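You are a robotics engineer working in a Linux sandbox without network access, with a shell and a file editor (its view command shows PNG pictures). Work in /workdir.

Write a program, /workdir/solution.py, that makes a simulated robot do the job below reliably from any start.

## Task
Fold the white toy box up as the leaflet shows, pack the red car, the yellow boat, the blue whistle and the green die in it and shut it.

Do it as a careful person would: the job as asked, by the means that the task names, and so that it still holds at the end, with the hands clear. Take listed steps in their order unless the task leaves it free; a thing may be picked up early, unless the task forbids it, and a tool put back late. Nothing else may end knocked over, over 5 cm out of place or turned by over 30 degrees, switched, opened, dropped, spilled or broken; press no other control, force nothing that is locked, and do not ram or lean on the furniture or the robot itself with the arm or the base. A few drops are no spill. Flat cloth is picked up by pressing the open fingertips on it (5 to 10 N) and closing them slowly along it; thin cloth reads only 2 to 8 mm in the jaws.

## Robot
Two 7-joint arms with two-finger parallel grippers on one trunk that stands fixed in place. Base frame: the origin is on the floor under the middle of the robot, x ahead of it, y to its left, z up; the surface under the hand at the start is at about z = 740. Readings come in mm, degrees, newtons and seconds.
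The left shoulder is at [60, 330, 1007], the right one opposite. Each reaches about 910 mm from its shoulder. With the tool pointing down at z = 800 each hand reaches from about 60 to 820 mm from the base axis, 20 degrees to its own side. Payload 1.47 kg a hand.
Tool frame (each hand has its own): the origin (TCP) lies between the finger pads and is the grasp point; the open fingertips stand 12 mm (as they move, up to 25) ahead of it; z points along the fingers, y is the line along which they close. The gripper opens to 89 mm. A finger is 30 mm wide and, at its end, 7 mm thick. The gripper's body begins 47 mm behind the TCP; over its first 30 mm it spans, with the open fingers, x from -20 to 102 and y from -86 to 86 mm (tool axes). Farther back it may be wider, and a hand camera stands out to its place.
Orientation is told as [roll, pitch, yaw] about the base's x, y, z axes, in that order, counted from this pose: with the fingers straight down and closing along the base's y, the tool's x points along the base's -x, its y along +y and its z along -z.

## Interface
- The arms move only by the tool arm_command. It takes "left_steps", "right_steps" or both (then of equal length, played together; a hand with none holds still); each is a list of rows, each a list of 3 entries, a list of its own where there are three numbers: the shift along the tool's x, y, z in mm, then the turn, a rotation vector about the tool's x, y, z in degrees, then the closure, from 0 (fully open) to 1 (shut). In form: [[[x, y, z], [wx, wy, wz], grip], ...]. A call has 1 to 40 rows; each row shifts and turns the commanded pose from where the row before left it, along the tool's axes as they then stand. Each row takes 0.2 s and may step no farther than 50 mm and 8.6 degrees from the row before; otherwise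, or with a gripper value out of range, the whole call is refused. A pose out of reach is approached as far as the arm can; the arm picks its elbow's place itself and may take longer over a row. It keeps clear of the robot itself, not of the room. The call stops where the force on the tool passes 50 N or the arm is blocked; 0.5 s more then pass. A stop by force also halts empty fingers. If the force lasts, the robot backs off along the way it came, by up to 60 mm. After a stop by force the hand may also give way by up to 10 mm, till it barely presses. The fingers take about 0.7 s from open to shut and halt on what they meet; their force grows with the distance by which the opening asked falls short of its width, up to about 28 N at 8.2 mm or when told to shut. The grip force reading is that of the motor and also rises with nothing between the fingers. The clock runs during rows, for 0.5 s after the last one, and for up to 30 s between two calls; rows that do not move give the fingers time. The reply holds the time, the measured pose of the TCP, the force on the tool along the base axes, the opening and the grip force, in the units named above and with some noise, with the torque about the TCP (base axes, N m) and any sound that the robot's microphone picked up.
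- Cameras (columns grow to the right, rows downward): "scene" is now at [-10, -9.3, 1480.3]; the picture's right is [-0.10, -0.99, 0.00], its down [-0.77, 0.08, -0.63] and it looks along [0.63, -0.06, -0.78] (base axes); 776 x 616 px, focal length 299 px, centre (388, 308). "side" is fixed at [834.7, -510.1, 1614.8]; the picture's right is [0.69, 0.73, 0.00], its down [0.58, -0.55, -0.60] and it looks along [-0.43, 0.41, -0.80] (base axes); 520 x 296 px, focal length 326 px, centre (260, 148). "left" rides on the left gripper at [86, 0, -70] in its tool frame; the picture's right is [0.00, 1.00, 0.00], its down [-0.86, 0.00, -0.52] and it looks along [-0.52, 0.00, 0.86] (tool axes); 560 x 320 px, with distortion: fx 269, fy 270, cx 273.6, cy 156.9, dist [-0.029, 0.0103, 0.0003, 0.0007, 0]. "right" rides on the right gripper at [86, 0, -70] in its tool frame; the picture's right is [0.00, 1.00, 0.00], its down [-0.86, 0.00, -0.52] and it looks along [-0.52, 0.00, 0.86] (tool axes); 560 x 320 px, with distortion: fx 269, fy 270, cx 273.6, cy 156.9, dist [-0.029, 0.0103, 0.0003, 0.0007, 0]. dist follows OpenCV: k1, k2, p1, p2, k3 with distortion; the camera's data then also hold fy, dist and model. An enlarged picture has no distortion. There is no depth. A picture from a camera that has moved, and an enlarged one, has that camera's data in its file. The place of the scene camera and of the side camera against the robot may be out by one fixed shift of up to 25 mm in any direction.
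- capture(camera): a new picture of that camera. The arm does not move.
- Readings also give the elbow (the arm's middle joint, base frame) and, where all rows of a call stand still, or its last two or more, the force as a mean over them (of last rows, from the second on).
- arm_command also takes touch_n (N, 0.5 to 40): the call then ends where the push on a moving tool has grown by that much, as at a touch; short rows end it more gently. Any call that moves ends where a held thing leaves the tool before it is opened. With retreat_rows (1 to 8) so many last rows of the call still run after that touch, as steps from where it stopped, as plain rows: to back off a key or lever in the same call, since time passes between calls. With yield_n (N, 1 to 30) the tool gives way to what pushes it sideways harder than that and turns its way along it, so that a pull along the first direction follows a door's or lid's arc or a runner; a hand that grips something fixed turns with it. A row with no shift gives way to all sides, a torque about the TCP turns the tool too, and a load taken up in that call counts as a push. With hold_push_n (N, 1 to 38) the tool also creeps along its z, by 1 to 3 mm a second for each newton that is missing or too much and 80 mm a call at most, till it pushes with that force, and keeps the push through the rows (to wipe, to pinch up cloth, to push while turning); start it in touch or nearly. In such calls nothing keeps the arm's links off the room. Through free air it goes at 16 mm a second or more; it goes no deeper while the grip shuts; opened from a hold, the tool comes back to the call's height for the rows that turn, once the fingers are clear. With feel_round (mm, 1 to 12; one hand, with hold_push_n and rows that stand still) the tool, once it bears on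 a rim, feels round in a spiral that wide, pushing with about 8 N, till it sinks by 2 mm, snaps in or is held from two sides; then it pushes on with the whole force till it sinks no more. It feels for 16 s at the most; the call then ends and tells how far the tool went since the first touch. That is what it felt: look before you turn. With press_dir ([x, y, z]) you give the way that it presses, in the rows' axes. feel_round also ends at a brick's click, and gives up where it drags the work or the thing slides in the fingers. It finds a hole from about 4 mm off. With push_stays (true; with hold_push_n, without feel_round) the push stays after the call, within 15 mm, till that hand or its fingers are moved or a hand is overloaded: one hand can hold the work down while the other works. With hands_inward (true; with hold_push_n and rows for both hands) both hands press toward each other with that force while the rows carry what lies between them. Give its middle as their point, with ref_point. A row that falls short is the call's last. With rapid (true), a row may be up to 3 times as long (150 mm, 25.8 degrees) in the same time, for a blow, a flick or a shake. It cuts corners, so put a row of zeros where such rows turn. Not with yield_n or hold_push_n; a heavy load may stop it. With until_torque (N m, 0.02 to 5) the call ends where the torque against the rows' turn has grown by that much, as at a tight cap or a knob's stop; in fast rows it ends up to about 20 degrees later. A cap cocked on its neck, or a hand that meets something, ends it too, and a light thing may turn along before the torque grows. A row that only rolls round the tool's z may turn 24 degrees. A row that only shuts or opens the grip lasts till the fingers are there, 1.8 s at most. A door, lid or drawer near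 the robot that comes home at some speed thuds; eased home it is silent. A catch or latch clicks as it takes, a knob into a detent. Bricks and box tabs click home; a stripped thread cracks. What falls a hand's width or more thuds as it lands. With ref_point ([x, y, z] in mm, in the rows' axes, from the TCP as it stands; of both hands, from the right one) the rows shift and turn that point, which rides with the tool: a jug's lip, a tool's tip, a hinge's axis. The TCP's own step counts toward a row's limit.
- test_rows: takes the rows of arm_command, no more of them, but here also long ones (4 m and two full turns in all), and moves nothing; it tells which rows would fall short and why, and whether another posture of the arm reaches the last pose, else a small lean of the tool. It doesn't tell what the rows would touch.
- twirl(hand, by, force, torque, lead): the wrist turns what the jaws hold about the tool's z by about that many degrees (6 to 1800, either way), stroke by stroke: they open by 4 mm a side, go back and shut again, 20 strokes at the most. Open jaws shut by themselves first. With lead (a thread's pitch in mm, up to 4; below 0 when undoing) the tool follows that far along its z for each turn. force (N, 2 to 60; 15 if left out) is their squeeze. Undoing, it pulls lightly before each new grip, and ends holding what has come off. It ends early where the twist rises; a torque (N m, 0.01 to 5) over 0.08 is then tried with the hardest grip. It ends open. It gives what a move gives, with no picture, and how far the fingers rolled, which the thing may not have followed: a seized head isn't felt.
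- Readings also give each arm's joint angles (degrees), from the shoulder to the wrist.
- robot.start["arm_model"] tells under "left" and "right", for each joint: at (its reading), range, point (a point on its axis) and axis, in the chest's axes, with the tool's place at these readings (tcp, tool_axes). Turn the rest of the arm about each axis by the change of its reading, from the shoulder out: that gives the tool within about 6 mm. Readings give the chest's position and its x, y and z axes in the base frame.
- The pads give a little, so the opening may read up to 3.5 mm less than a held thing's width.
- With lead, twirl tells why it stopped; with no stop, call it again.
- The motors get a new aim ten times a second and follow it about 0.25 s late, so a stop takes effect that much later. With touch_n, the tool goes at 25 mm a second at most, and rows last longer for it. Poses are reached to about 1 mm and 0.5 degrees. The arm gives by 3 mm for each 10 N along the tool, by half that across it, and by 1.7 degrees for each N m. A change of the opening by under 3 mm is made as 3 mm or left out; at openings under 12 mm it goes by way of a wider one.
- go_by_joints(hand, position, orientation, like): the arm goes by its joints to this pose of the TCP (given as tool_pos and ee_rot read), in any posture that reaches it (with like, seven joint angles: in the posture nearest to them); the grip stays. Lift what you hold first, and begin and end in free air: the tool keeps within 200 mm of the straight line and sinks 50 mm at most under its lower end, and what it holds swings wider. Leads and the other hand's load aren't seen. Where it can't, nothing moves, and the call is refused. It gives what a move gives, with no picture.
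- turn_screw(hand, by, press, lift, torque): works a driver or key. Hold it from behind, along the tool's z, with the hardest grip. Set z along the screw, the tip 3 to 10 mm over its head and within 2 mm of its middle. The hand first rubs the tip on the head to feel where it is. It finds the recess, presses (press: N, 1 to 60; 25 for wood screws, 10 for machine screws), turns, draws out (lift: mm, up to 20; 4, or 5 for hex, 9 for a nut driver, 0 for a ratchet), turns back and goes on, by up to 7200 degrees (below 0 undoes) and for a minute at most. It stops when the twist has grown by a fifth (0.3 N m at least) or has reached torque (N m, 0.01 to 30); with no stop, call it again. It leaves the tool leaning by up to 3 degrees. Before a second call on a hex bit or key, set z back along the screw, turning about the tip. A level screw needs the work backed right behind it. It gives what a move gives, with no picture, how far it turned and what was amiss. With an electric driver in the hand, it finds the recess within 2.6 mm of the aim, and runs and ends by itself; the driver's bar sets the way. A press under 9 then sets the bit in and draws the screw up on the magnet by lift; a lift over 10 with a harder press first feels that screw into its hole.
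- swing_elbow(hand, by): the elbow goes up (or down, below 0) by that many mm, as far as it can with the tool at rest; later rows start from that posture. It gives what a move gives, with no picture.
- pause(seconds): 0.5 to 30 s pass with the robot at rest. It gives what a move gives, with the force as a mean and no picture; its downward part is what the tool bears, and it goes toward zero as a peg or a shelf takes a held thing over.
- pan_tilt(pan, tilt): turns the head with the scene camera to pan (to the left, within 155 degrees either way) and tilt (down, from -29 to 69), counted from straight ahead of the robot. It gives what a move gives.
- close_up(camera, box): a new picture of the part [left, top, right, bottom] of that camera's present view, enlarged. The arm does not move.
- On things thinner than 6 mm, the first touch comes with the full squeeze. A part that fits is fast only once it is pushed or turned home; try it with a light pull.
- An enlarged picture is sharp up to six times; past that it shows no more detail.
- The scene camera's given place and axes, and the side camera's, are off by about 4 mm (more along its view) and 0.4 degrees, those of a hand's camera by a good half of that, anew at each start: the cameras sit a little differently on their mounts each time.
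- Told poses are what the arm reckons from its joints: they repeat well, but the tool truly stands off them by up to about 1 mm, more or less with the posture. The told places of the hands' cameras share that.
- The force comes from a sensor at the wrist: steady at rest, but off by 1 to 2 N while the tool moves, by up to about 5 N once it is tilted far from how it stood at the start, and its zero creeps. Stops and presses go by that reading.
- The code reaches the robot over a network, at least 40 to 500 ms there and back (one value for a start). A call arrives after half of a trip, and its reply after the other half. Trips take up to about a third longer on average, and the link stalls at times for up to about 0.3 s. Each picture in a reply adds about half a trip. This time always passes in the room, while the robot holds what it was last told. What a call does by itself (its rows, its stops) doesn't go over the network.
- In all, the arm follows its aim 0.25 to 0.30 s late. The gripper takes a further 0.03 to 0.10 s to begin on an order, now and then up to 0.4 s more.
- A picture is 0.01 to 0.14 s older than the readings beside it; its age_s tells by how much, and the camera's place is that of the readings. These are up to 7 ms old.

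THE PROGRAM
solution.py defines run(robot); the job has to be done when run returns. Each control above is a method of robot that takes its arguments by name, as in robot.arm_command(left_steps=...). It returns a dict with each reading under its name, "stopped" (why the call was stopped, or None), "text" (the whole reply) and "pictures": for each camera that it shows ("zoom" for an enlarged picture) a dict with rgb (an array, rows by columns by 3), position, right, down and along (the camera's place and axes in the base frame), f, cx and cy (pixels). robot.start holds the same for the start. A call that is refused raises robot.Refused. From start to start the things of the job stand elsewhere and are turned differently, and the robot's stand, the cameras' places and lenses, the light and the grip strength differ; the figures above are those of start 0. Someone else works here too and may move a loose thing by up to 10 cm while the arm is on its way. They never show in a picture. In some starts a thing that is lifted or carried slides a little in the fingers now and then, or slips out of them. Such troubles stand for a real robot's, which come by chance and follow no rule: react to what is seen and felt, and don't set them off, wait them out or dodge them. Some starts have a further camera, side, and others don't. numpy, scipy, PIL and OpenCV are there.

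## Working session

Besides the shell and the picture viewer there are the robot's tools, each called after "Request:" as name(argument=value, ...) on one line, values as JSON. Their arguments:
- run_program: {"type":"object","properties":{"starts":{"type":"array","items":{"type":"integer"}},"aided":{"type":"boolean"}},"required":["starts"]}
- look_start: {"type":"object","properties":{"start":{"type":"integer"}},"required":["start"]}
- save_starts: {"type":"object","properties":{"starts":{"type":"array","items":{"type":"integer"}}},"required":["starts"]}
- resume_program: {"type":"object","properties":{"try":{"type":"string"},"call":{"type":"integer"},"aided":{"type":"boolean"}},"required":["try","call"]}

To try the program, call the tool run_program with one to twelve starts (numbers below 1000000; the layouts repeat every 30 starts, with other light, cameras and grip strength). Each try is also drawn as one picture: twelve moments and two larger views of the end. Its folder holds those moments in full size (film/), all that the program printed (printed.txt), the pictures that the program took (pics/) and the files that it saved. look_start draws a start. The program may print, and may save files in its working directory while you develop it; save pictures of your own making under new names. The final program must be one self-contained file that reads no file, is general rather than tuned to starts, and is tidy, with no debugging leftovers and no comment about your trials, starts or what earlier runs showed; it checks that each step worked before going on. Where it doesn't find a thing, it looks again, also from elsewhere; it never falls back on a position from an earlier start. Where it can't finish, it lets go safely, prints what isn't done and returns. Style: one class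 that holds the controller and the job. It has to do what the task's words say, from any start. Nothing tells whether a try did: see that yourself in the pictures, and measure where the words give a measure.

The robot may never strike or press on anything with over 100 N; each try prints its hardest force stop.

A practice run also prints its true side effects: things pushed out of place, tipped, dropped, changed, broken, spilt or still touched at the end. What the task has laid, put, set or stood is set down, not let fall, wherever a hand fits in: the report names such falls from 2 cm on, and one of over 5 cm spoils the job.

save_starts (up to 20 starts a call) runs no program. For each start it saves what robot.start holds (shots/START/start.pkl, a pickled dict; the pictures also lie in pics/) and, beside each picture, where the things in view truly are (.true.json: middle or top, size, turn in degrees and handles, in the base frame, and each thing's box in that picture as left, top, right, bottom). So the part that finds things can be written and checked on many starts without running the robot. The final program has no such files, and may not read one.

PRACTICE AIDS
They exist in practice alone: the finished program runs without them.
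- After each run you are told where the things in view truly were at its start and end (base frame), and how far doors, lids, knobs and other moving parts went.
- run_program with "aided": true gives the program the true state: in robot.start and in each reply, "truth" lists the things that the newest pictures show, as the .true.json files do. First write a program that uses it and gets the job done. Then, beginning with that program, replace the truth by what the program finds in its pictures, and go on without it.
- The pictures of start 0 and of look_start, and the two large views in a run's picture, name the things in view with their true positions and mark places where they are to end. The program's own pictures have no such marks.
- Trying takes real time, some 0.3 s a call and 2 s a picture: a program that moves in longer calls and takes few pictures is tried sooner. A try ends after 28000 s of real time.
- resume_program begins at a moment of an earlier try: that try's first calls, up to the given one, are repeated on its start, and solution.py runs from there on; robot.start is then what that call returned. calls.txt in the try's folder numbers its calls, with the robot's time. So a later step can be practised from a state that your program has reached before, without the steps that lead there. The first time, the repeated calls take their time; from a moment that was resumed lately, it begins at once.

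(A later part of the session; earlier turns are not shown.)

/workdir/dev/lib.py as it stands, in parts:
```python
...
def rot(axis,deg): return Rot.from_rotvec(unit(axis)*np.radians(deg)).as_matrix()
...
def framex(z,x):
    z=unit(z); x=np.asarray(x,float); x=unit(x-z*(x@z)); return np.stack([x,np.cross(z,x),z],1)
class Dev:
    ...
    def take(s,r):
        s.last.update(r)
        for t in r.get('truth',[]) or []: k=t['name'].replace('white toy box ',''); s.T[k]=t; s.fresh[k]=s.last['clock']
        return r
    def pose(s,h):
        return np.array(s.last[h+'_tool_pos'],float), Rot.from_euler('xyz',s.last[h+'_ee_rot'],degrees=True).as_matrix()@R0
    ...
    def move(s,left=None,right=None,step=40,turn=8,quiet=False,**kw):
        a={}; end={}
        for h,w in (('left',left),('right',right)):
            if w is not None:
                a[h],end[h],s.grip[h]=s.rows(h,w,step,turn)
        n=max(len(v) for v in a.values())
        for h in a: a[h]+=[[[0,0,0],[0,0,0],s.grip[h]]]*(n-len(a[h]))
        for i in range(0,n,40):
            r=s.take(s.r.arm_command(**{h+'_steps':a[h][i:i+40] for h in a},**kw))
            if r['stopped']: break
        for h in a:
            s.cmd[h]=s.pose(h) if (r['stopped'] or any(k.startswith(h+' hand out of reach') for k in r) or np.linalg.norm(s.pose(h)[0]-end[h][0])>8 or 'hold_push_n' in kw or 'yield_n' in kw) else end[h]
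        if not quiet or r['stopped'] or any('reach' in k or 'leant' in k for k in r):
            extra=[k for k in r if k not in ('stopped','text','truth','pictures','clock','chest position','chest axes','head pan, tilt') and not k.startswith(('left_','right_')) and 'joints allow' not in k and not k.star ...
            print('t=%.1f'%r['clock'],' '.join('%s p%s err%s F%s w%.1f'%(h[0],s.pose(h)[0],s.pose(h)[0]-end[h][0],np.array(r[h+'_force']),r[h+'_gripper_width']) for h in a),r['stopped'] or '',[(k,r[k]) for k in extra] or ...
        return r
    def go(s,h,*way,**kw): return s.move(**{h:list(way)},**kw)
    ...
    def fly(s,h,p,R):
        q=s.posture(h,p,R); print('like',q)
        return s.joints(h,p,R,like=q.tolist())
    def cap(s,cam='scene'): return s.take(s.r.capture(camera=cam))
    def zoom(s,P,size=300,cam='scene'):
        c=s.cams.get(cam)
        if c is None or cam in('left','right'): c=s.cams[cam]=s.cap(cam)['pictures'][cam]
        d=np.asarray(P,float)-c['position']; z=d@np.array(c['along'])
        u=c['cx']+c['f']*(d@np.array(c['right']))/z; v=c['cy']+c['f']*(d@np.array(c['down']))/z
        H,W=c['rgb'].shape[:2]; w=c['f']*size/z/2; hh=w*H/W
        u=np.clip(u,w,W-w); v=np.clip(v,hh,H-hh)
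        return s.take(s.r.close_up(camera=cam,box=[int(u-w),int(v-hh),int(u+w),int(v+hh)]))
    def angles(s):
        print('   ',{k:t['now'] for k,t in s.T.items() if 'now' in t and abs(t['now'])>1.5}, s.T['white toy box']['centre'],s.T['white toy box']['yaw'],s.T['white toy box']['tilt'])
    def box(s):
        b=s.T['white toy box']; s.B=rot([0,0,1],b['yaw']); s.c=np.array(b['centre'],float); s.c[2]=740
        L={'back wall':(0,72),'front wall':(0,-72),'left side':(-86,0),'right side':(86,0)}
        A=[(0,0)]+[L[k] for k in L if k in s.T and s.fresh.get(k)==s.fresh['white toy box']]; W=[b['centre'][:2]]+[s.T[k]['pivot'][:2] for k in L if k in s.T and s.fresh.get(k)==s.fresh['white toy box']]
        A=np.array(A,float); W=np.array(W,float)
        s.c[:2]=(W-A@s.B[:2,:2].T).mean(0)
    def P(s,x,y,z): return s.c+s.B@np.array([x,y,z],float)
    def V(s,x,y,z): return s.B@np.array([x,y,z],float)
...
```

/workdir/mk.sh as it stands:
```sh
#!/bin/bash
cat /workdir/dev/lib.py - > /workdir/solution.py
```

```bash
cd /workdir && for r in 009 010 012; do echo "--- $r"; sed -n '/^def run/,$p' runs/${r}_start1/solution.py; cat runs/${r}_start1/printed.txt | cut -c1-110 | tail -42; done; ls runs/003_start1/pics
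```

```text
--- 009
def run(robot):
    d=Dev(robot); d.grip['left']=.1; d.cap(); d.box(); P,V=d.P,d.V
    def RR(t): return rot(V(0,1,0),t)@framex(-Z,V(0,1,0))
    sgn=np.sign(RR(0)[:,1]@V(1,0,0)); tip=np.array([0,sgn*44.5,11.])
    def at(x,z,t,y=20): return (P(x,y,z)-RR(t)@tip,RR(t))
    t0=3
    d.go('right',at(143,4,t0),at(143,1,t0)+(None,4),at(135,1,t0)+(None,5))
    print('tip',d.pose('right')[0]+d.pose('right')[1]@tip)
    d.zoom(P(140,20,0),150)
    for a in (5,10,15,20,30,45,55):
        ar=np.radians(a)
        d.go('right',at(86+49*np.cos(ar),1+49*np.sin(ar)-max(0,a-20)*.3,t0+min(a,20))+(None,4))
        d.angles()
    d.zoom(P(100,0,0),300)
    for x in (93,85,78,70):
        d.go('right',at(x,30,0)+(None,5)); d.angles()
        d.zoom(P(100,0,0),300)
        d.go('right',at(130,30,10)+(None,5)); d.angles()
        d.take(robot.pause(seconds=5)); d.angles()
t=25.1 r p[463.1  54.6 754.3] err[-2.6  0.  -0. ] F[-3.2 -0.7  0.7] w88.7  
tip [419.2  55.3 741.1]
t=27.9 r p[463.   54.4 761.2] err[-1.6 -0.2 -1.2] F[-3.2 -0.9 -0.7] w88.7  
    {'wall top': 0.8, 'right side': 3.0} [559.0, 73.0, 741.0] 179.0 0
t=29.5 r p[462.2  54.6 769.8] err[-1.3 -0.  -0.4] F[-1.5 -0.3 -0.7] w88.7  
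    {'front wall': 1.0, 'wall top': 0.8, 'right side': 6.6, 'left front ear': 1.0, 'right front ear': 0.8, 'ba
t=31.2 r p[461.2  54.6 777.3] err[-1.3 -0.1 -0.6] F[-2.2 -0.3 -1.1] w88.7  
    {'front wall': 1.9, 'wall top': 0.8, 'right side': 9.4, 'left front ear': 1.9, 'right front ear': 1.5, 'ba
t=32.9 r p[460.4  54.6 785.1] err[-1.1 -0.1 -0.2] F[-2.2 -1.1 -1.1] w88.7  
    {'front wall': 2.8, 'wall top': 0.8, 'right side': 12.0, 'left front ear': 2.8, 'right front ear': 2.3, 'b
t=34.6 r p[462.9  54.2 788.6] err[-2.2 -0.4 -1.4] F[-4.3 -1.7 -0.6] w88.7  
    {'front wall': 3.0, 'wall top': 0.8, 'right side': 15.6, 'left front ear': 2.9, 'right front ear': 2.3, 'b
t=36.3 r p[472.4  54.3 795.2] err[-0.5 -0.2 -0.5] F[ 0.7 -0.2  0.2] w88.7  
    {'wall top': 0.8, 'right side': 0.6, 'left front ear': 1.1, 'right front ear': 1.1} [564.0, 73.0, 741.0] 1
t=38.2 r p[479.1  53.9 797.2] err[-0.3 -0.5 -1. ] F[ 1.2 -0.6  0.3] w88.7  
    {'wall top': 0.8, 'right side': 0.6, 'left front ear': 1.1, 'right front ear': 1.1} [564.0, 73.0, 741.0] 1
t=40.9 r p[507.6  53.9 780. ] err[-0.8  0.1 -1. ] F[ 0.5 -0.4 -0.3] w88.7  
    {'wall top': 0.8, 'right side': 0.6, 'left front ear': 1.1, 'right front ear': 1.1} [564.0, 73.0, 741.0] 1
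t=44.1 r p[469.2  55.1 787.5] err[ 0.4  0.6 -1.1] F[ 0.7 -0.3 -0.2] w88.7  
    {'wall top': 0.8, 'right side': 0.7, 'left front ear': 1.0, 'right front ear': 1.1} [564.0, 73.0, 741.0] 1
    {'wall top': 0.8, 'right side': 0.7, 'left front ear': 1.0, 'right front ear': 1.1} [564.0, 73.0, 741.0] 1
t=51.9 r p[516.4  53.4 780. ] err[ 0.  -0.3 -1. ] F[ 0.2 -0.5 -0.1] w88.7  
    {'wall top': 0.8, 'right side': 0.7, 'left front ear': 1.0, 'right front ear': 1.1} [564.0, 73.0, 741.0] 1
t=54.2 r p[468.6  55.1 787.8] err[-0.2  0.6 -0.8] F[ 0.2 -0.4 -0.4] w88.7  
    {'wall top': 0.8, 'right side': 0.7, 'left front ear': 1.0, 'right front ear': 1.1} [564.0, 73.0, 741.0] 1
    {'wall top': 0.8, 'right side': 0.7, 'left front ear': 1.0, 'right front ear': 1.1} [564.0, 73.0, 741.0] 1
t=62.0 r p[523.6  53.4 779.6] err[ 0.2 -0.2 -1.4] F[ 0.  -1.1  0.1] w88.7  
    {'wall top': 0.8, 'right side': 0.7, 'left front ear': 1.0, 'right front ear': 1.1} [564.0, 73.0, 741.0] 1
t=64.6 r p[468.9  54.  787.9] err[ 0.1 -0.5 -0.7] F[ 0.4 -0.2  0. ] w88.7  
    {'wall top': 0.8, 'right side': 0.7, 'left front ear': 1.0, 'right front ear': 1.1} [564.0, 73.0, 741.0] 1
    {'wall top': 0.9, 'right side': 0.7, 'left front ear': 1.0, 'right front ear': 1.1} [564.0, 73.0, 741.0] 1
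t=72.4 r p[531.3  54.1 779.6] err[-0.1  0.7 -1.4] F[ 0.2  0.8 -0.4] w88.7  
    {'wall top': 0.9, 'right side': 0.7, 'left front ear': 1.0, 'right front ear': 1.1} [564.0, 73.0, 741.0] 1
t=75.1 r p[468.9  54.4 787.3] err[ 0.1 -0.1 -1.3] F[ 0.3 -0.6 -0.1] w88.7  
    {'wall top': 0.9, 'right side': 0.7, 'left front ear': 1.0, 'right front ear': 1.1} [564.0, 73.0, 741.0] 1
    {'wall top': 0.9, 'right side': 0.7, 'left front ear': 1.0, 'right front ear': 1.1} [564.0, 73.0, 741.0] 1
--- 010
def run(robot):
    d=Dev(robot); d.box(); P,V=d.P,d.V
    RL=rot(V(1,0,0),20)@framex(-Z,V(0,-1,0))
    d.fly('left',P(20,-50,150),RL)
    d.go('left',(P(20,-50,23),RL,.1))
    d.go('left',(None,None,None,15),hold_push_n=25,push_stays=True,press_dir=(RL.T@-Z).tolist())
    def RR(t): return rot(V(0,1,0),t)@framex(-Z,V(0,1,0))
    sgn=np.sign(RR(0)[:,1]@V(1,0,0)); tip=np.array([0,sgn*44.5,11.])
    def at(x,z,t,y=45): return (P(x,y,z)-RR(t)@tip,RR(t))
    d.fly('right',*at(146,150,3))
    d.cap(); d.box()
    t0=3
    d.go('right',at(143,4,t0),at(143,1,t0)+(None,4),at(135,1,t0)+(None,5))
    print('tip',d.pose('right')[0]+d.pose('right')[1]@tip)
    for a in ((135,5,5),(134.5,9,15),(133,11,35),(128,12,45),(120,12,45),(112,14,45),(105,20,30),(100,25,15)):
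        d.go('right',at(*a)+(None,4))
        d.angles()
    d.zoom(P(100,0,0),300)
    for x in (100,93,86,78,70):
        d.go('right',at(x,30,0)+(None,5)); d.angles()
        d.go('right',at(130,20,10)+(None,5)); d.angles()
        d.take(robot.pause(seconds=5)); d.angles()
    d.zoom(P(100,0,0),300)
tip [419.9  31.3 741.2]
t=24.2 r p[464.1  30.2 759.1] err[-1.3  0.6 -0.7] F[-2.5  0.  -0.3] w88.7  
    {'right side': 3.9} [559.0, 73.0, 741.0] 179.0 0
t=26.7 r p[462.9  30.  769.7] err[ 0.2  0.3 -1.4] F[ 1.  -0.6  0.2] w88.7  
    {} [560.0, 73.0, 741.0] 179.0 0
t=29.2 r p[455.1  30.3 784.6] err[ 0.9  0.5 -0.9] F[ 1.2 -1.   0.2] w88.7  
    {} [560.0, 73.0, 741.0] 179.0 0
t=31.7 r p[453.2  30.7 790. ] err[ 0.5  0.9 -1.2] F[ 2.2 -1.3  0.6] w88.7  
    {} [560.0, 73.0, 741.0] 179.0 0
t=34.1 r p[461.   29.8 791.4] err[0.3 0.1 0.2] F[ 1.6 -1.2  0.5] w88.7  
    {} [560.0, 73.0, 741.0] 179.0 0
t=35.9 r p[469.2  29.6 793. ] err[ 0.5  0.1 -0.2] F[ 1.5 -1.1  0.6] w88.7  
    {} [560.0, 73.0, 741.0] 179.0 0
t=37.5 r p[485.8  30.1 791.6] err[ 0.7  0.8 -0.2] F[ 1.  -0.7  0. ] w88.7  
    {} [560.0, 73.0, 741.0] 179.0 0
t=39.3 r p[498.   29.6 786.5] err[ 0.8  0.5 -0.6] F[ 0.9 -0.8  0. ] w88.7  
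    {} [561.0, 73.0, 741.0] 179.0 0
t=42.1 r p[502.8  29.5 781. ] err[1.3 0.5 0. ] F[ 0.2 -0.1  0. ] w88.7  
    {} [561.0, 73.0, 741.0] 179.0 0
t=43.9 r p[469.7  29.6 778.4] err[ 0.8  0.1 -0.2] F[ 0.6 -0.5 -0.2] w88.7  
    {} [561.0, 73.0, 741.0] 179.0 0
    {} [561.0, 73.0, 741.0] 179.0 0
t=51.7 r p[508.9  29.6 780.3] err[ 0.4  0.7 -0.7] F[ 0.4  0.  -0.2] w88.7  
    {} [561.0, 73.0, 741.0] 179.0 0
t=53.6 r p[469.2  29.8 778.4] err[ 0.3  0.3 -0.2] F[ 0.7 -0.4  0.1] w88.7  
    {} [561.0, 73.0, 741.0] 179.0 0
    {} [561.0, 73.0, 741.0] 179.0 0
t=61.3 r p[515.3  29.6 780.8] err[-0.2  0.9 -0.2] F[ 0.1  0.  -0.3] w88.7  
    {} [561.0, 73.0, 741.0] 179.0 0
t=63.2 r p[469.7  29.9 778.2] err[ 0.8  0.4 -0.4] F[ 0.6 -0.4 -0.1] w88.7  
    {} [561.0, 73.0, 741.0] 179.0 0
    {} [561.0, 73.0, 741.0] 179.0 0
t=71.2 r p[524.   28.3 780.6] err[ 0.5 -0.3 -0.4] F[ 0.2 -0.6 -0.4] w88.7  
    {} [561.0, 72.0, 741.0] 179.0 0
t=73.1 r p[469.6  29.8 778.5] err[ 0.7  0.3 -0.1] F[0.2 0.  0.4] w88.7  
    {} [561.0, 72.0, 741.0] 179.0 0
    {} [562.0, 72.0, 741.0] 179.0 0
t=81.0 r p[531.7  29.8 781.3] err[0.2 1.3 0.3] F[ 0.2 -0.2  0. ] w88.7  
    {} [562.0, 72.0, 741.0] 179.0 0
t=82.8 r p[470.   29.2 778.4] err[ 1.1 -0.3 -0.2] F[ 1.  -0.6 -0.3] w88.7  
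    {} [562.0, 72.0, 741.0] 179.0 0
    {} [562.0, 72.0, 741.0] 179.0 0
--- 012
def run(robot):
    d=Dev(robot); d.cap(); d.box(); P,V=d.P,d.V
    p,R=d.pose('left'); d.go('left',(p+[0,0,100],),(p+[-50,180,150],))
    def at(a,r=45,y=0,off=0):
        ar=np.radians(a); u=V(np.cos(ar),0,np.sin(ar)); n=V(-np.sin(ar),0,np.cos(ar))
        return (P(86,y,1)+u*r+n*off, framex(-u,V(0,1,0)))
    p,R=d.pose('right'); d.go('right',(p+[-30,0,60],))
    d.go('right',at(39,110),at(39,90)+(.6,),at(39,50)); d.angles()
    d.go('right',at(39,50)+(1,),at(39,50)+(1,4)); d.angles()
    a0=39
    for a1 in (90,110,130,150):
        d.go('right',*[at(a,50) for a in np.linspace(a0,a1,9)[1:]]); d.angles(); a0=a1
        print(d.last['right_ft_torque'],d.last['right_joint angles'])
    d.zoom(P(60,0,0),400)
    d.go('right',*[at(a,50) for a in np.linspace(a0,85,9)[1:]]); d.angles(); a0=a1
    d.go('right',at(85,50)+(.3,),at(85,50)+(.3,3),at(85,120)); d.angles()
    d.zoom(P(60,0,0),400); d.angles()
t=72.0 l p[473.6 281.3 901.4] err[-3.   0.8 -8.2] F[ 0.3  0.5 -0.1] w82.5  
t=73.4 r p[404.3  29.4 823.5] err[0.  0.3 1. ] F[ 1.  -0.4  1. ] w88.7  
t=75.4 r p[408.9  71.4 773.5] err[0.7 0.6 1. ] F[ 1.9 -1.5  1.8] w35.5  
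    {'right side': 39.1} [533.0, 73.0, 741.0] -179.0 0
t=77.7 r p[408.8  71.4 773. ] err[0.6 0.6 0.5] F[ 2.3 -1.7  0.8] w2.0  
    {'right side': 38.9} [534.0, 73.0, 742.0] -179.0 0
t=80.2 r p[447.9  72.3 791.6] err[0.9 0.8 0.6] F[ 0.6 -0.2  0. ] w2.0  
    {'right side': 89.7} [534.0, 73.0, 742.0] -179.0 0
[-0.02, 0.01, -0.02] [25.9, 75.1, 64.2, 51.4, 118.5, -80.1, -19.6]
t=82.7 r p[449.3  67.7 792.3] err[-14.8  -4.1   4.3] F[ 0.2  0.4 -0.1] w2.0  
    {'right side': 95.1} [531.0, 70.0, 742.0] -179.0 1
[-0.03, -0.03, 0.04] [33.5, 84.3, 75.1, 27.3, 111.0, -91.2, -31.4]
t=85.2 r p[447.4  64.6 795.6] err[-31.7  -7.5  16.3] F[ 0.8 -0.3 -0.1] w2.0  
    {'right side': 96.2} [527.0, 67.0, 745.0] -179.0 2
[0.02, 0.04, -0.01] [33.4, 85.5, 80.4, 25.2, 107.8, -93.5, -32.5]
t=87.6 r p[446.4  62.  800.8] err[-43.9 -10.3  34.8] F[ 0.2  0.2 -0.6] w2.0  
    {'right side': 96.8} [524.0, 65.0, 748.0] -179.0 3
[-0.04, 0.01, 0.02] [32.5, 85.3, 81.2, 25.2, 109.1, -94.1, -33.5]
t=92.9 r p[396.6  62.5 779.9] err[-46.1  -8.9 -10.9] F[ 1.9 -1.7  0.3] w2.0  
    {'right side': 33.3} [524.0, 66.0, 750.0] -179.0 2
t=96.2 r p[339.5  59.2 819.5] err[-97.1 -12.1 -41. ] F[ 2.1 -1.5  0.4] w62.4  
    {'right side': 44.1} [523.0, 65.0, 741.0] -179.0 0
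    {'right side': 44.1} [523.0, 65.0, 741.0] -179.0 0
000_left.json
000_left.png
000_right.json
000_right.png
000_scene.json
000_scene.png
000_side.json
000_side.png
006_zoom.json
006_zoom.png
008_zoom.json
008_zoom.png
011_zoom.json
011_zoom.png
014_zoom.json
014_zoom.png
015_zoom.json
015_zoom.png
017_zoom.json
017_zoom.png
```

```bash
cd /workdir && python3 -c "
import cv2,numpy as np
a=[cv2.imread('runs/003_start1/pics/%03d_zoom.png'%k) for k in (6,11,15,17)]
print([x.shape for x in a])
cv2.imwrite('dev/m.png',np.vstack([np.hstack(a[:2]),np.hstack(a[2:])]))"
```

```text
[(616, 776, 3), (616, 776, 3), (616, 776, 3), (616, 776, 3)]
```

View /workdir/dev/m.png

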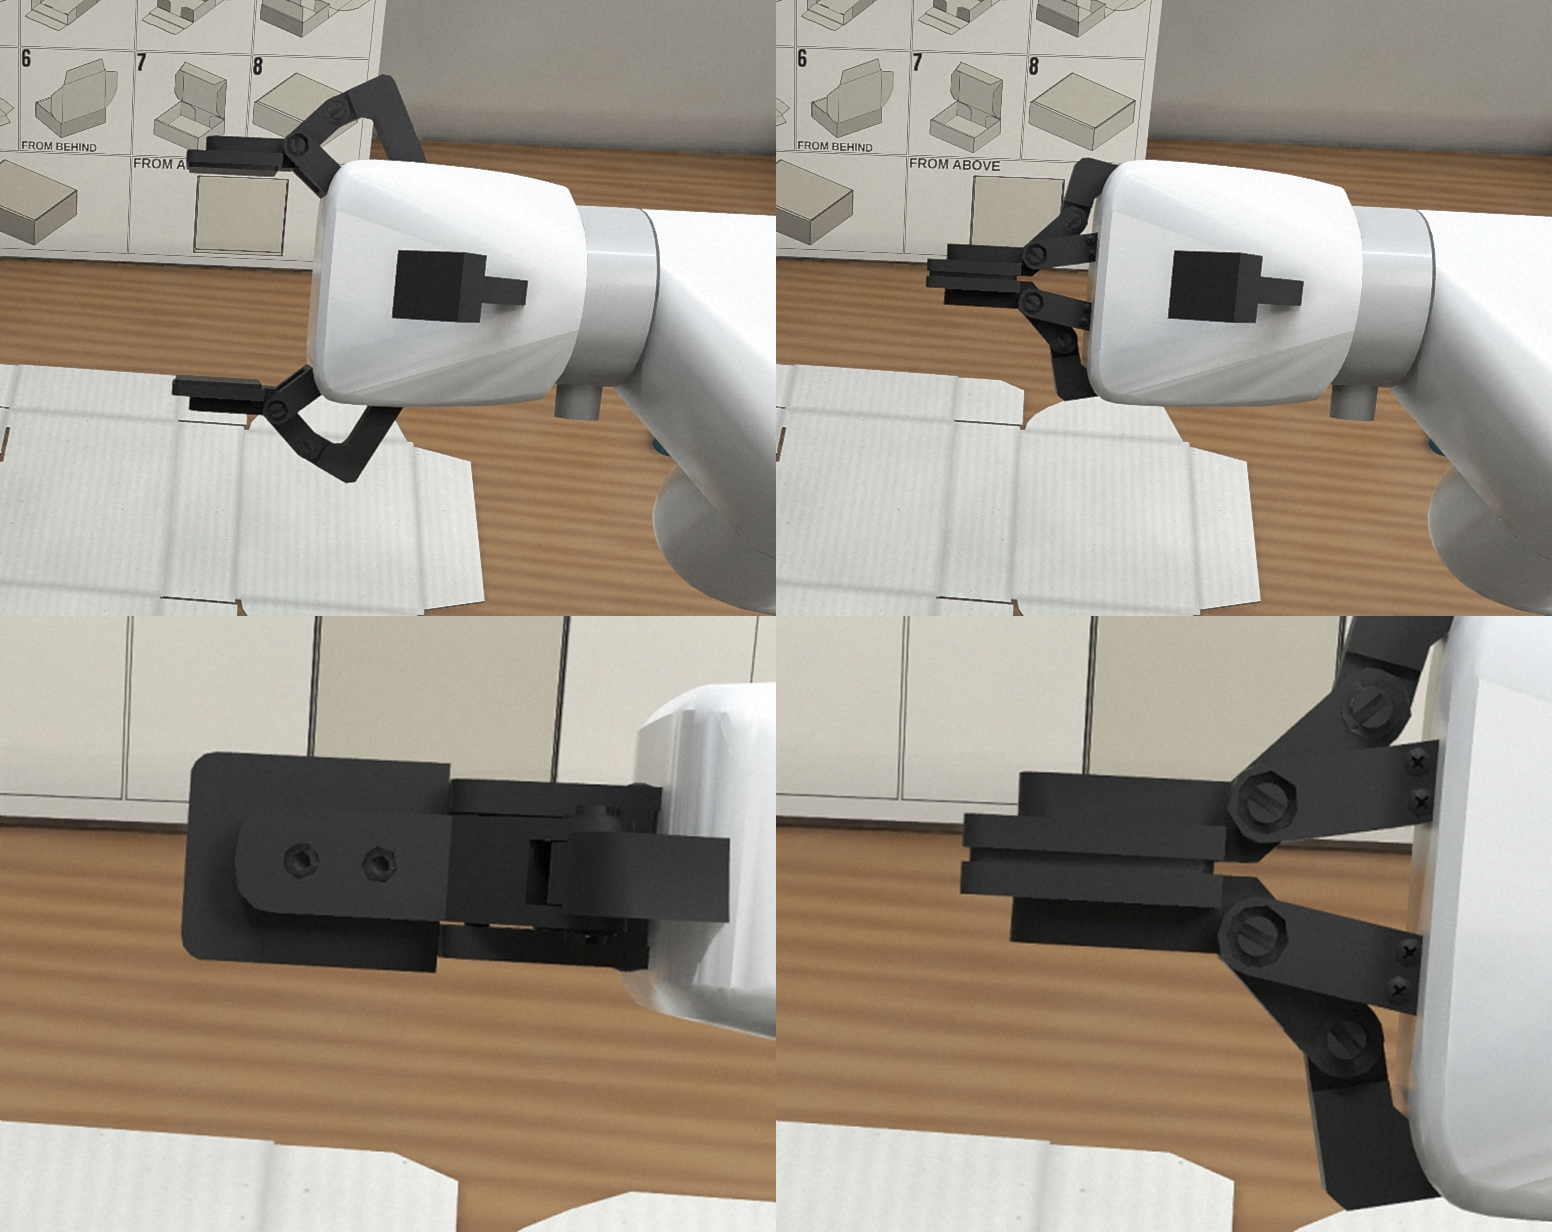

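```bash
cd /workdir && ./mk.sh <<'EOF'
def run(robot):
    d=Dev(robot); d.box(); P,V=d.P,d.V
    RL=framex(-Z,[1,0,0])
    d.fly('left',P(0,30,150),RL)
    d.go('left',(P(0,30,17),RL,0),quiet=True)
    for F,dx,dy,da in ((5,0,-20,0),(5,0,20,10),(12,0,-20,-10),(12,0,20,0)):
        d.go('left',(None,None,None,8),hold_push_n=F,quiet=True)
        p,R=d.pose('left')
        d.go('left',(p+[dx,dy,0],rot(Z,da)@R,None,6),hold_push_n=F)
        d.angles()
    d.go('left',(P(0,30,60),None,1),quiet=True)
    d.cap(); d.box()
    RL=rot([1,0,0],-25)@framex(-Z,[1,0,0])
    d.go('left',(P(-55,-10,8)-23.6*RL[:,2],RL,1),quiet=True)
    d.go('left',(None,None,None,15),hold_push_n=25,push_stays=True,press_dir=(RL.T@-Z).tolist())
    RR=framex(-Z,[0,-1,0])
    def at(x,z,y=10): return (P(x+6,y,z+23.6),RR)
    d.fly('right',*at(146,150))
    d.cap(); d.box()
    d.go('right',at(144,3)+(1,))
    d.go('right',(None,None,None,6),hold_push_n=3)
    inward=(RR.T@V(-1,0,0)).tolist()
    d.go('right',(None,None,None,10),hold_push_n=10,press_dir=inward); d.angles()
    for k in range(7):
        p=d.pose('right')[0]
        d.go('right',(p+[0,0,4 if k<4 else 6],None,None,4),hold_push_n=10,press_dir=inward); d.angles()
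    d.zoom(P(100,0,0),300)
EOF
```

```text
(no output)
```

Request:
run_program(starts=[1], aided=true)

```text
start 1: the program ran to its end; ended at 60 s after 27 calls; force stops 0; side effects: order box is still touched; order box right side is still touched; picture: runs/016_start1/film.png
truly, at the start (base frame, mm): white toy box middle [557.0, 73.0, 741.0], turned 179.0 degrees; red car middle [514.0, 417.0, 749.0], turned -73.0 degrees; white toy box inside top [557.0, 72.0, 742.0], turned 179.0 degrees; yellow boat middle [820.0, -345.0, 750.0], turned -41.0 degrees; blue whistle middle [647.0, -408.0, 748.0], turned -94.0 degrees; green die middle [678.0, 366.0, 750.0], turned 95.0 degrees; white toy box inner wall middle [561.0, 227.0, 741.0], turned to -0.0 degrees (shut 90.0, open 0.0); white toy box right front ear middle [448.0, 174.0, 741.0], turned to -0.0 degrees (shut 90.0, open 0.0); white toy box wall top middle [560.0, 199.0, 741.0], turned to -0.0 degrees (shut 90.0, open 0.0); white toy box front wall middle [559.0, 171.0, 741.0], turned to -0.0 degrees (shut 90.0, open 0.0); white toy box right lid wing middle [450.0, -121.0, 741.0], turned to 0.0 degrees (shut 90.0, open 0.0); white toy box lid flap middle [550.0, -210.0, 741.0], turned to 0.0 degrees (shut 90.0, open 0.0); white toy box right side middle [445.0, 75.0, 741.0], turned to -0.0 degrees (shut 90.0, open 0.0); white toy box left front ear middle [671.0, 169.0, 741.0], turned to -0.0 degrees (shut 90.0, open 0.0); white toy box lid middle [552.0, -120.0, 741.0], turned to 0.0 degrees (shut 90.0, open 0.0); white toy box right back ear middle [443.0, -22.0, 741.0], turned to 0.0 degrees (shut 90.0, open 0.0)
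truly, at the end (base frame, mm): white toy box middle [567.0, 66.0, 741.0], turned 179.0 degrees; red car middle [514.0, 417.0, 749.0], turned -73.0 degrees; white toy box inside top [567.0, 65.0, 742.0], turned 179.0 degrees; yellow boat middle [820.0, -345.0, 750.0], turned -41.0 degrees; blue whistle middle [647.0, -408.0, 748.0], turned -94.0 degrees; green die middle [678.0, 366.0, 750.0], turned 95.0 degrees; white toy box right side middle [461.0, 68.0, 757.0], turned to 37.1 degrees (shut 90.0, open 0.0); white toy box left side middle [679.0, 64.0, 741.0], turned to 0.2 degrees (shut 90.0, open 0.0); white toy box front wall middle [569.0, 164.0, 741.0], turned to 0.0 degrees (shut 90.0, open 0.0); white toy box right back ear middle [459.0, -30.0, 757.0], turned to 0.1 degrees (shut 90.0, open 0.0); white toy box left front ear middle [681.0, 163.0, 741.0], turned to 0.0 degrees (shut 90.0, open 0.0); white toy box right front ear middle [463.0, 167.0, 757.0], turned to 0.0 degrees (shut 90.0, open 0.0); white toy box wall top middle [569.0, 193.0, 741.0], turned to -0.0 degrees (shut 90.0, open 0.0); white toy box left back ear middle [677.0, -33.0, 741.0], turned to 0.2 degrees (shut 90.0, open 0.0); white toy box back wall middle [566.0, -32.0, 741.0], turned to 0.1 degrees (shut 90.0, open 0.0); white toy box inner wall middle [570.0, 221.0, 741.0], turned to -0.0 degrees (shut 90.0, open 0.0)
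truly, parts that move: white toy box inner wall turns from 90 (shut) to 0 (open) degrees: -0 at the start, -0 to -0 on the way, -0 at the end; white toy box right front ear turns from 90 (shut) to 0 (open) degrees: -0 at the start, -0 to -0 on the way, 0 at the end; white toy box wall top turns from 90 (shut) to 0 (open) degrees: -0 at the start, -0 to -0 on the way, -0 at the end; white toy box front wall turns from 90 (shut) to 0 (open) degrees: -0 at the start, -0 to -0 on the way, 0 at the end; white toy box right lid wing turns from 90 (shut) to 0 (open) degrees: 0 at the start, 0 to 0 on the way, 0 at the end; white toy box lid flap turns from 90 (shut) to 0 (open) degrees: 0 at the start, 0 to 0 on the way, 0 at the end; white toy box right side turns from 90 (shut) to 0 (open) degrees: -0 at the start, -0 to 37.1 on the way, 37.1 at the end; white toy box left front ear turns from 90 (shut) to 0 (open) degrees: -0 at the start, -0 to -0 on the way, 0 at the end
like [32.1 23.9 -2.4 98.3  1.2 57.8 29.3]
joints left [556.9  42.8 890.2] [32.9 23.9 -3.3 98.3  1.4 57.9 29.1] 
t=11.7 l p[557.4  23.9 753. ] err[ 0.8  0.8 -0.3] F[-0.1  3.1  6.6] w89.2  
    {} [558.0, 60.0, 741.0] 179.0 0
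t=16.3 l p[556.   41.4 752.7] err[-1.2 -2.1 -0.4] F[ 0.1 -1.5  4.1] w89.6  
    {} [556.0, 67.0, 741.0] -179.0 0
t=20.9 l p[558.   26.2 752.7] err[1.9 5.2 0.2] F[-2.2  4.5 12.2] w89.6  
    {} [559.0, 61.0, 741.0] 179.0 0
t=25.5 l p[557.4  36.7 751.9] err[-0.7 -8.1 -0.8] F[-0.3 -4.5 10.9] w90.4  
    {} [560.0, 66.0, 741.0] 179.0 0
t=26.9 l p[555.5  48.4 791.2] err[-1.2  5.2 -8.8] F[0. 0. 0.] w0.0 stopped in row 2 (left hand): the held thing left the tool; the commanded pose is now the measured one 
t=33.2 l p[616.8  86.1 763.5] err[ 2.6 -0.9 -5.9] F[-8.9  4.6 24.3] w0.0  
like [ 50.5  12.9  -2.2 109.9   0.6  57.2 138. ]
joints right [406.5  61.2 913.8] [ 51.9  12.9  -3.7 110.1   0.8  56.9 137.7] 
t=42.6 r p[411.1  58.9 767.1] err[-0.7 -0.7  0.5] F[ 0.6 -0.2 -0.1] w0.0  
t=44.8 r p[410.8  58.9 764.2] err[-1.  -0.7 -2.4] F[ 0.  -1.5  3.5] w0.0  
t=47.7 r p[419.2  59.6 763.9] err[ 8.4  0.7 -0.3] F[-9.1 -1.5  7.4] w0.0  
    {} [564.0, 67.0, 741.0] 179.0 0
t=49.4 r p[420.9  58.8 764.1] err[ 1.7 -0.8 -3.8] F[-6.9 -0.9  0.4] w0.0  
    {} [565.0, 66.0, 741.0] 179.0 0
t=51.1 r p[422.8  58.3 766.6] err[ 1.9 -0.5 -1.5] F[-9.2 -1.8 -0.2] w0.0  
    {'right side': 3.1} [566.0, 66.0, 741.0] 179.0 0
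t=52.7 r p[423.9  58.1 770.3] err[ 1.1 -0.2 -0.3] F[-10.   -1.5  -0.2] w0.0  
    {'right side': 7.2} [567.0, 66.0, 741.0] 179.0 0
t=54.4 r p[424.7  58.4 774.7] err[0.8 0.3 0.4] F[-9.1 -0.5  0.1] w0.0  
    {'right side': 12.2} [567.0, 66.0, 741.0] 179.0 0
t=56.1 r p[427.   58.1 782. ] err[ 2.3 -0.3  1.3] F[-8.8 -2.4  0.9] w0.0  
    {'right side': 20.7} [567.0, 66.0, 741.0] 179.0 0
t=57.8 r p[429.9  58.2 788.5] err[2.9 0.1 0.5] F[-6.8 -1.8  1.4] w0.0  
    {'right side': 28.6} [567.0, 66.0, 741.0] 179.0 0
t=59.5 r p[433.9  58.2 794.9] err[4.  0.  0.4] F[-6.8 -2.3  3. ] w0.0  
    {'right side': 37.0} [567.0, 66.0, 741.0] 179.0 0
```

```bash
cd /workdir && tail -5 runs/016_start1/calls.txt && ./mk.sh <<'EOF'
def run(robot):
    d=Dev(robot); d.cap(); d.box(); P,V=d.P,d.V
    RR=framex(-Z,[0,-1,0])
    def at(x,z,y=10): return (P(x+6,y,z+23.6),RR)
    inward=(RR.T@V(-1,0,0)).tolist()
    p=d.pose('right')[0]
    d.go('right',(p+[0,0,10]+V(-12,0,0),None,None,8),hold_push_n=6,press_dir=inward); d.angles()
    d.go('right',at(150,38),at(150,8)); d.angles()
    d.go('right',at(135,8),at(120,18)+(None,4)); d.angles()
    d.go('right',at(105,24)+(None,4)); d.angles()
    d.go('right',at(92,27)+(None,4)); d.angles()
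    for x,z in ((78,27),(65,24),(55,18),(50,12),(48,8),(48,6),(48,4)):
        d.go('right',at(x,z)+(None,4)); d.angles()
    d.zoom(P(60,0,0),300)
    d.take(robot.pause(seconds=10))
    d.go('right',at(55,18)+(None,3),at(65,24)+(None,3),at(92,27)+(None,3),at(130,27)+(None,3)); d.angles()
    d.zoom(P(60,0,0),300)
    d.take(robot.pause(seconds=10)); d.angles()
EOF
```

```text
23 54.4 s arm_command
24 56.1 s arm_command
25 57.8 s arm_command
26 59.5 s arm_command
27 59.9 s close_up
```

Request:
resume_program(try="016_start1", call=26, aided=true)

```text
start 1: the program ran to its end; ended at 108 s after 19 calls; force stops 1, the hardest at 50 N; side effects: order box is still touched; picture: runs/017_start1/film.png
truly, at the start (base frame, mm): white toy box middle [557.0, 73.0, 741.0], turned 179.0 degrees; red car middle [514.0, 417.0, 749.0], turned -73.0 degrees; white toy box inside top [557.0, 72.0, 742.0], turned 179.0 degrees; yellow boat middle [820.0, -345.0, 750.0], turned -41.0 degrees; blue whistle middle [647.0, -408.0, 748.0], turned -94.0 degrees; green die middle [678.0, 366.0, 750.0], turned 95.0 degrees; white toy box inner wall middle [561.0, 227.0, 741.0], turned to -0.0 degrees (shut 90.0, open 0.0); white toy box right front ear middle [448.0, 174.0, 741.0], turned to -0.0 degrees (shut 90.0, open 0.0); white toy box wall top middle [560.0, 199.0, 741.0], turned to -0.0 degrees (shut 90.0, open 0.0); white toy box front wall middle [559.0, 171.0, 741.0], turned to -0.0 degrees (shut 90.0, open 0.0); white toy box right lid wing middle [450.0, -121.0, 741.0], turned to 0.0 degrees (shut 90.0, open 0.0); white toy box lid flap middle [550.0, -210.0, 741.0], turned to 0.0 degrees (shut 90.0, open 0.0); white toy box right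 side middle [445.0, 75.0, 741.0], turned to -0.0 degrees (shut 90.0, open 0.0); white toy box left front ear middle [671.0, 169.0, 741.0], turned to -0.0 degrees (shut 90.0, open 0.0); white toy box lid middle [552.0, -120.0, 741.0], turned to 0.0 degrees (shut 90.0, open 0.0); white toy box right back ear middle [443.0, -22.0, 741.0], turned to 0.0 degrees (shut 90.0, open 0.0)
truly, at the end (base frame, mm): white toy box middle [655.0, 67.0, 741.0], turned -178.0 degrees; red car middle [514.0, 417.0, 749.0], turned -73.0 degrees; white toy box inside top [655.0, 66.0, 742.0], turned -178.0 degrees; yellow boat middle [820.0, -345.0, 750.0], turned -41.0 degrees; blue whistle middle [647.0, -408.0, 748.0], turned -94.0 degrees; green die middle [678.0, 366.0, 750.0], turned 95.0 degrees; white toy box right side middle [544.0, 64.0, 749.0], turned to 17.4 degrees (shut 90.0, open 0.0); white toy box front wall middle [652.0, 166.0, 741.0], turned to 0.0 degrees (shut 90.0, open 0.0); white toy box wall top middle [651.0, 194.0, 741.0], turned to 0.0 degrees (shut 90.0, open 0.0); white toy box right front ear middle [542.0, 163.0, 749.0], turned to 0.0 degrees (shut 90.0, open 0.0); white toy box back wall middle [658.0, -31.0, 741.0], turned to 0.0 degrees (shut 90.0, open 0.0); white toy box inner wall middle [651.0, 222.0, 741.0], turned to 0.0 degrees (shut 90.0, open 0.0); white toy box right back ear middle [547.0, -33.0, 749.0], turned to 0.1 degrees (shut 90.0, open 0.0); white toy box left side middle [767.0, 71.0, 741.0], turned to 0.2 degrees (shut 90.0, open 0.0); white toy box left front ear middle [764.0, 170.0, 741.0], turned to 0.2 degrees (shut 90.0, open 0.0); white toy box left back ear middle [769.0, -27.0, 741.0], turned to 0.3 degrees (shut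 90.0, open 0.0)
truly, parts that move: white toy box inner wall turns from 90 (shut) to 0 (open) degrees: -0 at the start, -0 to -0 on the way, 0 at the end; white toy box right front ear turns from 90 (shut) to 0 (open) degrees: -0 at the start, -0 to -0 on the way, 0 at the end; white toy box wall top turns from 90 (shut) to 0 (open) degrees: -0 at the start, -0 to -0 on the way, 0 at the end; white toy box front wall turns from 90 (shut) to 0 (open) degrees: -0 at the start, -0 to 0.1 on the way, 0 at the end; white toy box right lid wing turns from 90 (shut) to 0 (open) degrees: 0 at the start, 0 to 0 on the way, 0 at the end; white toy box lid flap turns from 90 (shut) to 0 (open) degrees: 0 at the start, 0 to 0 on the way, 0 at the end; white toy box right side turns from 90 (shut) to 0 (open) degrees: -0 at the start, -0 to 53.7 on the way, 17.4 at the end; white toy box left front ear turns from 90 (shut) to 0 (open) degrees: -0 at the start, -0 to 0.2 on the way, 0.2 at the end
t=62.6 r p[444.5  58.2 805.9] err[-1.6  0.4  1.1] F[-3.3 -1.2  1.6] w0.0  
    {'right side': 53.7} [567.0, 66.0, 741.0] 179.0 0
t=64.0 r p[413.9  59.1 772. ] err[2.9 0.4 0.4] F[ 0.4  0.  -0.2] w0.0  
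    {'right side': 22.9} [567.0, 66.0, 741.0] 179.0 0
t=65.8 r p[427.8  60.8 779.3] err[-13.2   2.6  -2.3] F[0.9 0.2 0.6] w0.0 stopped in row 5 (left hand): the force on the tool passed its limit at 50 N (the readings are from after the stop); the commanded pose is now the measured one 
    {'right side': 23.6} [575.0, 67.0, 741.0] 179.0 0
t=67.5 r p[454.6  57.8 786.9] err[-1.4 -0.1 -0.7] F[-3.4 -0.6  1.6] w0.0  
    {'right side': 32.7} [591.0, 66.0, 741.0] 180.0 0
t=69.3 r p[467.   57.4 790.4] err[-2.  -0.3 -0.2] F[-3.3  0.1  1.3] w0.0  
    {'right side': 37.7} [601.0, 66.0, 741.0] -180.0 0
t=71.0 r p[481.3  56.9 790.1] err[-1.7 -0.6 -0.5] F[-3.6 -0.2  1.4] w0.0  
    {'right side': 38.1} [615.0, 65.0, 741.0] -180.0 0
t=72.6 r p[494.2  56.2 787.5] err[-1.8 -1.  -0.1] F[-4.3 -0.4  1.9] w0.0  
    {'right side': 34.1} [630.0, 66.0, 741.0] -179.0 0
t=74.4 r p[504.8  56.  781.1] err[-1.2 -1.1 -0.5] F[-2.7  0.3  1.4] w0.0  
    {'right side': 25.9} [644.0, 66.0, 741.0] -179.0 0
t=76.1 r p[508.7  55.9 774.5] err[-2.3 -1.1 -1.1] F[-4.  -1.1  1. ] w0.0  
    {'right side': 17.9} [651.0, 67.0, 741.0] -179.0 0
t=77.7 r p[510.7  55.6 771. ] err[-2.3 -1.3 -0.6] F[-4.  -0.6  1.3] w0.0  
    {'right side': 13.9} [654.0, 67.0, 741.0] -179.0 0
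t=79.4 r p[510.6  55.8 768.7] err[-2.4 -1.1 -0.9] F[-4.2 -0.6  1.5] w0.0  
    {'right side': 11.2} [655.0, 67.0, 741.0] -179.0 0
t=81.0 r p[510.8  55.7 767.1] err[-2.2 -1.2 -0.5] F[-4.4 -0.3  1.6] w0.0  
    {'right side': 9.4} [655.0, 67.0, 741.0] -179.0 0
t=96.3 r p[429.9  58.  789.6] err[-1.1 -0.4 -1. ] F[ 0.4 -0.2 -0.3] w0.0  
    {'right side': 17.4} [655.0, 67.0, 741.0] -178.0 0
    {'right side': 17.4} [655.0, 67.0, 741.0] -178.0 0
```

```bash
cd /workdir && python3 - <<'EOF'
s=open('dev/lib.py').read()
s=s.replace("for h in a),r['stopped'] or '',","for h in a),' '.join('| %s F%s'%(h[0],np.array(r[h+'_force'])) for h in ('left','right') if h not in a),(r['stopped'] or '')[:90],")
open('dev/lib.py','w').write(s)
EOF
./mk.sh <<'EOF'
def run(robot):
    d=Dev(robot); d.cap(); d.box(); P,V=d.P,d.V
    RR=framex(-Z,[0,-1,0])
    def at(x,z,y=10): return (P(x+6,y,z+23.6),RR)
    for a in (50,65,80,95,105):
        ar=np.radians(a)
        d.go('right',at(87+52*np.cos(ar),52*np.sin(ar)-4)+(None,4)); d.angles()
    d.go('right',at(110,44),at(130,38),at(140,35),at(140,18)); d.angles()
    for x,z in ((120,22),(105,26),(92,27),(78,27),(65,24),(55,18),(50,12),(48,8),(48,6),(48,4)):
        d.go('right',at(x,z)+(None,4)); d.angles()
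    d.zoom(P(60,0,0),300)
    d.take(robot.pause(seconds=10))
    d.go('right',at(55,18)+(None,3),at(65,24)+(None,3),at(92,27)+(None,3),at(130,27)+(None,3)); d.angles()
    d.zoom(P(60,0,0),300)
    d.take(robot.pause(seconds=10)); d.angles()
EOF
```

```text
(no output)
```

Request:
resume_program(try="016_start1", call=26, aided=true)

```text
start 1: the program ran to its end; ended at 114 s after 23 calls; force stops 0; side effects: order box is still touched; picture: runs/018_start1/film.png
truly, at the start (base frame, mm): white toy box middle [557.0, 73.0, 741.0], turned 179.0 degrees; red car middle [514.0, 417.0, 749.0], turned -73.0 degrees; white toy box inside top [557.0, 72.0, 742.0], turned 179.0 degrees; yellow boat middle [820.0, -345.0, 750.0], turned -41.0 degrees; blue whistle middle [647.0, -408.0, 748.0], turned -94.0 degrees; green die middle [678.0, 366.0, 750.0], turned 95.0 degrees; white toy box inner wall middle [561.0, 227.0, 741.0], turned to -0.0 degrees (shut 90.0, open 0.0); white toy box right front ear middle [448.0, 174.0, 741.0], turned to -0.0 degrees (shut 90.0, open 0.0); white toy box wall top middle [560.0, 199.0, 741.0], turned to -0.0 degrees (shut 90.0, open 0.0); white toy box front wall middle [559.0, 171.0, 741.0], turned to -0.0 degrees (shut 90.0, open 0.0); white toy box right lid wing middle [450.0, -121.0, 741.0], turned to 0.0 degrees (shut 90.0, open 0.0); white toy box lid flap middle [550.0, -210.0, 741.0], turned to 0.0 degrees (shut 90.0, open 0.0); white toy box right side middle [445.0, 75.0, 741.0], turned to -0.0 degrees (shut 90.0, open 0.0); white toy box left front ear middle [671.0, 169.0, 741.0], turned to -0.0 degrees (shut 90.0, open 0.0); white toy box lid middle [552.0, -120.0, 741.0], turned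 to 0.0 degrees (shut 90.0, open 0.0); white toy box right back ear middle [443.0, -22.0, 741.0], turned to 0.0 degrees (shut 90.0, open 0.0)
truly, at the end (base frame, mm): white toy box middle [568.0, 66.0, 741.0], turned 179.0 degrees; red car middle [514.0, 417.0, 749.0], turned -73.0 degrees; white toy box inside top [568.0, 65.0, 742.0], turned 179.0 degrees; yellow boat middle [820.0, -345.0, 750.0], turned -41.0 degrees; blue whistle middle [647.0, -408.0, 748.0], turned -94.0 degrees; green die middle [678.0, 366.0, 750.0], turned 95.0 degrees; white toy box right side middle [486.0, 68.0, 767.0], turned to 98.3 degrees (shut 90.0, open 0.0); white toy box left side middle [680.0, 64.0, 741.0], turned to 0.2 degrees (shut 90.0, open 0.0); white toy box right back ear middle [464.0, -21.0, 769.0], turned to -46.9 degrees (shut 90.0, open 0.0); white toy box front wall middle [570.0, 164.0, 741.0], turned to 0.0 degrees (shut 90.0, open 0.0); white toy box left front ear middle [682.0, 163.0, 741.0], turned to 0.0 degrees (shut 90.0, open 0.0); white toy box right front ear middle [466.0, 158.0, 770.0], turned to -46.6 degrees (shut 90.0, open 0.0); white toy box wall top middle [570.0, 193.0, 741.0], turned to -0.0 degrees (shut 90.0, open 0.0); white toy box left back ear middle [678.0, -33.0, 741.0], turned to 0.2 degrees (shut 90.0, open 0.0); white toy box back wall middle [566.0, -32.0, 741.0], turned to 0.1 degrees (shut 90.0, open 0.0); white toy box inner wall middle [571.0, 221.0, 741.0], turned to -0.0 degrees (shut 90.0, open 0.0)
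truly, parts that move: white toy box inner wall turns from 90 (shut) to 0 (open) degrees: -0 at the start, -0 to -0 on the way, -0 at the end; white toy box right front ear turns from 90 (shut) to 0 (open) degrees: -0 at the start, -81.5 to -0 on the way, -46.6 at the end; white toy box wall top turns from 90 (shut) to 0 (open) degrees: -0 at the start, -0 to -0 on the way, -0 at the end; white toy box front wall turns from 90 (shut) to 0 (open) degrees: -0 at the start, -0 to -0 on the way, 0 at the end; white toy box right lid wing turns from 90 (shut) to 0 (open) degrees: 0 at the start, 0 to 0 on the way, 0 at the end; white toy box lid flap turns from 90 (shut) to 0 (open) degrees: 0 at the start, 0 to 0 on the way, 0 at the end; white toy box right side turns from 90 (shut) to 0 (open) degrees: -0 at the start, -0 to 164.4 on the way, 98.3 at the end; white toy box left front ear turns from 90 (shut) to 0 (open) degrees: -0 at the start, -0 to -0 on the way, 0 at the end
.4 813. ] err[ 3.8 -0.1  1.6] F[-1.2  0.4 -0.5] w0.0 | l F[ 0.8  1.5 24.3]  
    {'right side': 100.5} [568.0, 66.0, 741.0] 179.0 0
t=68.5 r p[491.6  57.9 811.7] err[4.1 0.5 1.9] F[-1.2 -0.2  0.3] w0.0 | l F[ 0.7  1.6 24.2]  
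    {'right side': 110.8} [568.0, 66.0, 741.0] 179.0 0
t=70.2 r p[424.5  59.4 782.8] err[3.5 0.9 1.2] F[ 0.3 -0.3 -0.1] w0.0 | l F[ 0.5  1.8 24.6]  
    {'right side': 56.0} [568.0, 66.0, 741.0] 179.0 0
t=71.9 r p[445.6  58.6 786.7] err[4.6 0.4 1.1] F[ 0.2 -0.1  0. ] w0.0 | l F[ 0.7  1.5 24.5]  
    {'right side': 66.2} [568.0, 66.0, 741.0] 179.0 0
t=73.6 r p[459.6  57.9 790.8] err[ 3.6 -0.   1.2] F[-0.6 -0.6 -0.4] w0.0 | l F[ 0.5  1.6 24.6]  
    {'right side': 82.6} [568.0, 66.0, 741.0] 179.0 0
t=75.3 r p[472.   57.6 791.6] err[ 3.  -0.1  1. ] F[-1.5  0.4 -0.4] w0.0 | l F[ 0.6  1.6 24.5]  
    {'right side': 99.1} [568.0, 66.0, 741.0] 179.0 0
t=77.0 r p[486.8  57.4 792.6] err[ 3.8 -0.1  2. ] F[-1.3 -0.4  0.6] w0.0 | l F[ 0.6  1.7 24.5]  
    {'right side': 120.0} [568.0, 66.0, 741.0] 179.0 0
t=78.7 r p[499.1  57.1 789.1] err[ 3.1 -0.1  1.5] F[-1.7 -0.4  0.4] w0.0 | l F[ 1.   1.3 24. ]  
    {'right side': 135.7} [568.0, 66.0, 741.0] 179.0 0
t=80.4 r p[505.4  57.9 784.3] err[-0.6  0.8  2.7] F[-9.  -1.5  5.4] w0.0 | l F[ 1.5  1.1 23.7]  
    {'right side': 146.6, 'right back ear': -16.0, 'right front ear': -16.0} [568.0, 66.0, 741.0] 179.0 0
t=82.2 r p[509.2  58.1 780.3] err[-1.8  1.1  4.7] F[-10.5  -2.6   8.4] w0.0 | l F[ 1.5  1.3 23.7]  
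    {'right side': 154.4, 'right back ear': -40.5, 'right front ear': -40.6} [568.0, 66.0, 741.0] 179.0 0
t=83.8 r p[513.1  58.5 776.7] err[0.1 1.6 5.1] F[-7.  -1.   6.9] w0.0 | l F[ 1.5  1.3 23.8]  
    {'right side': 162.4, 'right back ear': -75.0, 'right front ear': -72.3} [568.0, 66.0, 741.0] 179.0 0
t=85.5 r p[513.7  58.4 775.9] err[0.7 1.5 6.3] F[-7.9 -2.   8.8] w0.0 | l F[ 1.7  1.3 23.6]  
    {'right side': 163.5, 'right back ear': -79.2, 'right front ear': -75.6} [568.0, 66.0, 741.0] 179.0 0
t=87.2 r p[513.7  58.4 775.2] err[0.7 1.5 7.6] F[-9.3 -2.8 11.1] w0.0 | l F[ 1.9  1.2 23.6]  
    {'right side': 164.3, 'right back ear': -82.0, 'right front ear': -78.5} [568.0, 66.0, 741.0] 179.0 0
t=102.6 r p[434.4  58.2 791.6] err[ 3.4 -0.2  1. ] F[ 0.6 -0.1 -0.1] w0.0 | l F[ 1.6  1.5 24. ]  
    {'right side': 98.3, 'right back ear': -47.0, 'right front ear': -46.6} [568.0, 66.0, 741.0] 179.0 0
    {'right side': 98.3, 'right back ear': -46.9, 'right front ear': -46.6} [568.0, 66.0, 741.0] 179.0 0
```

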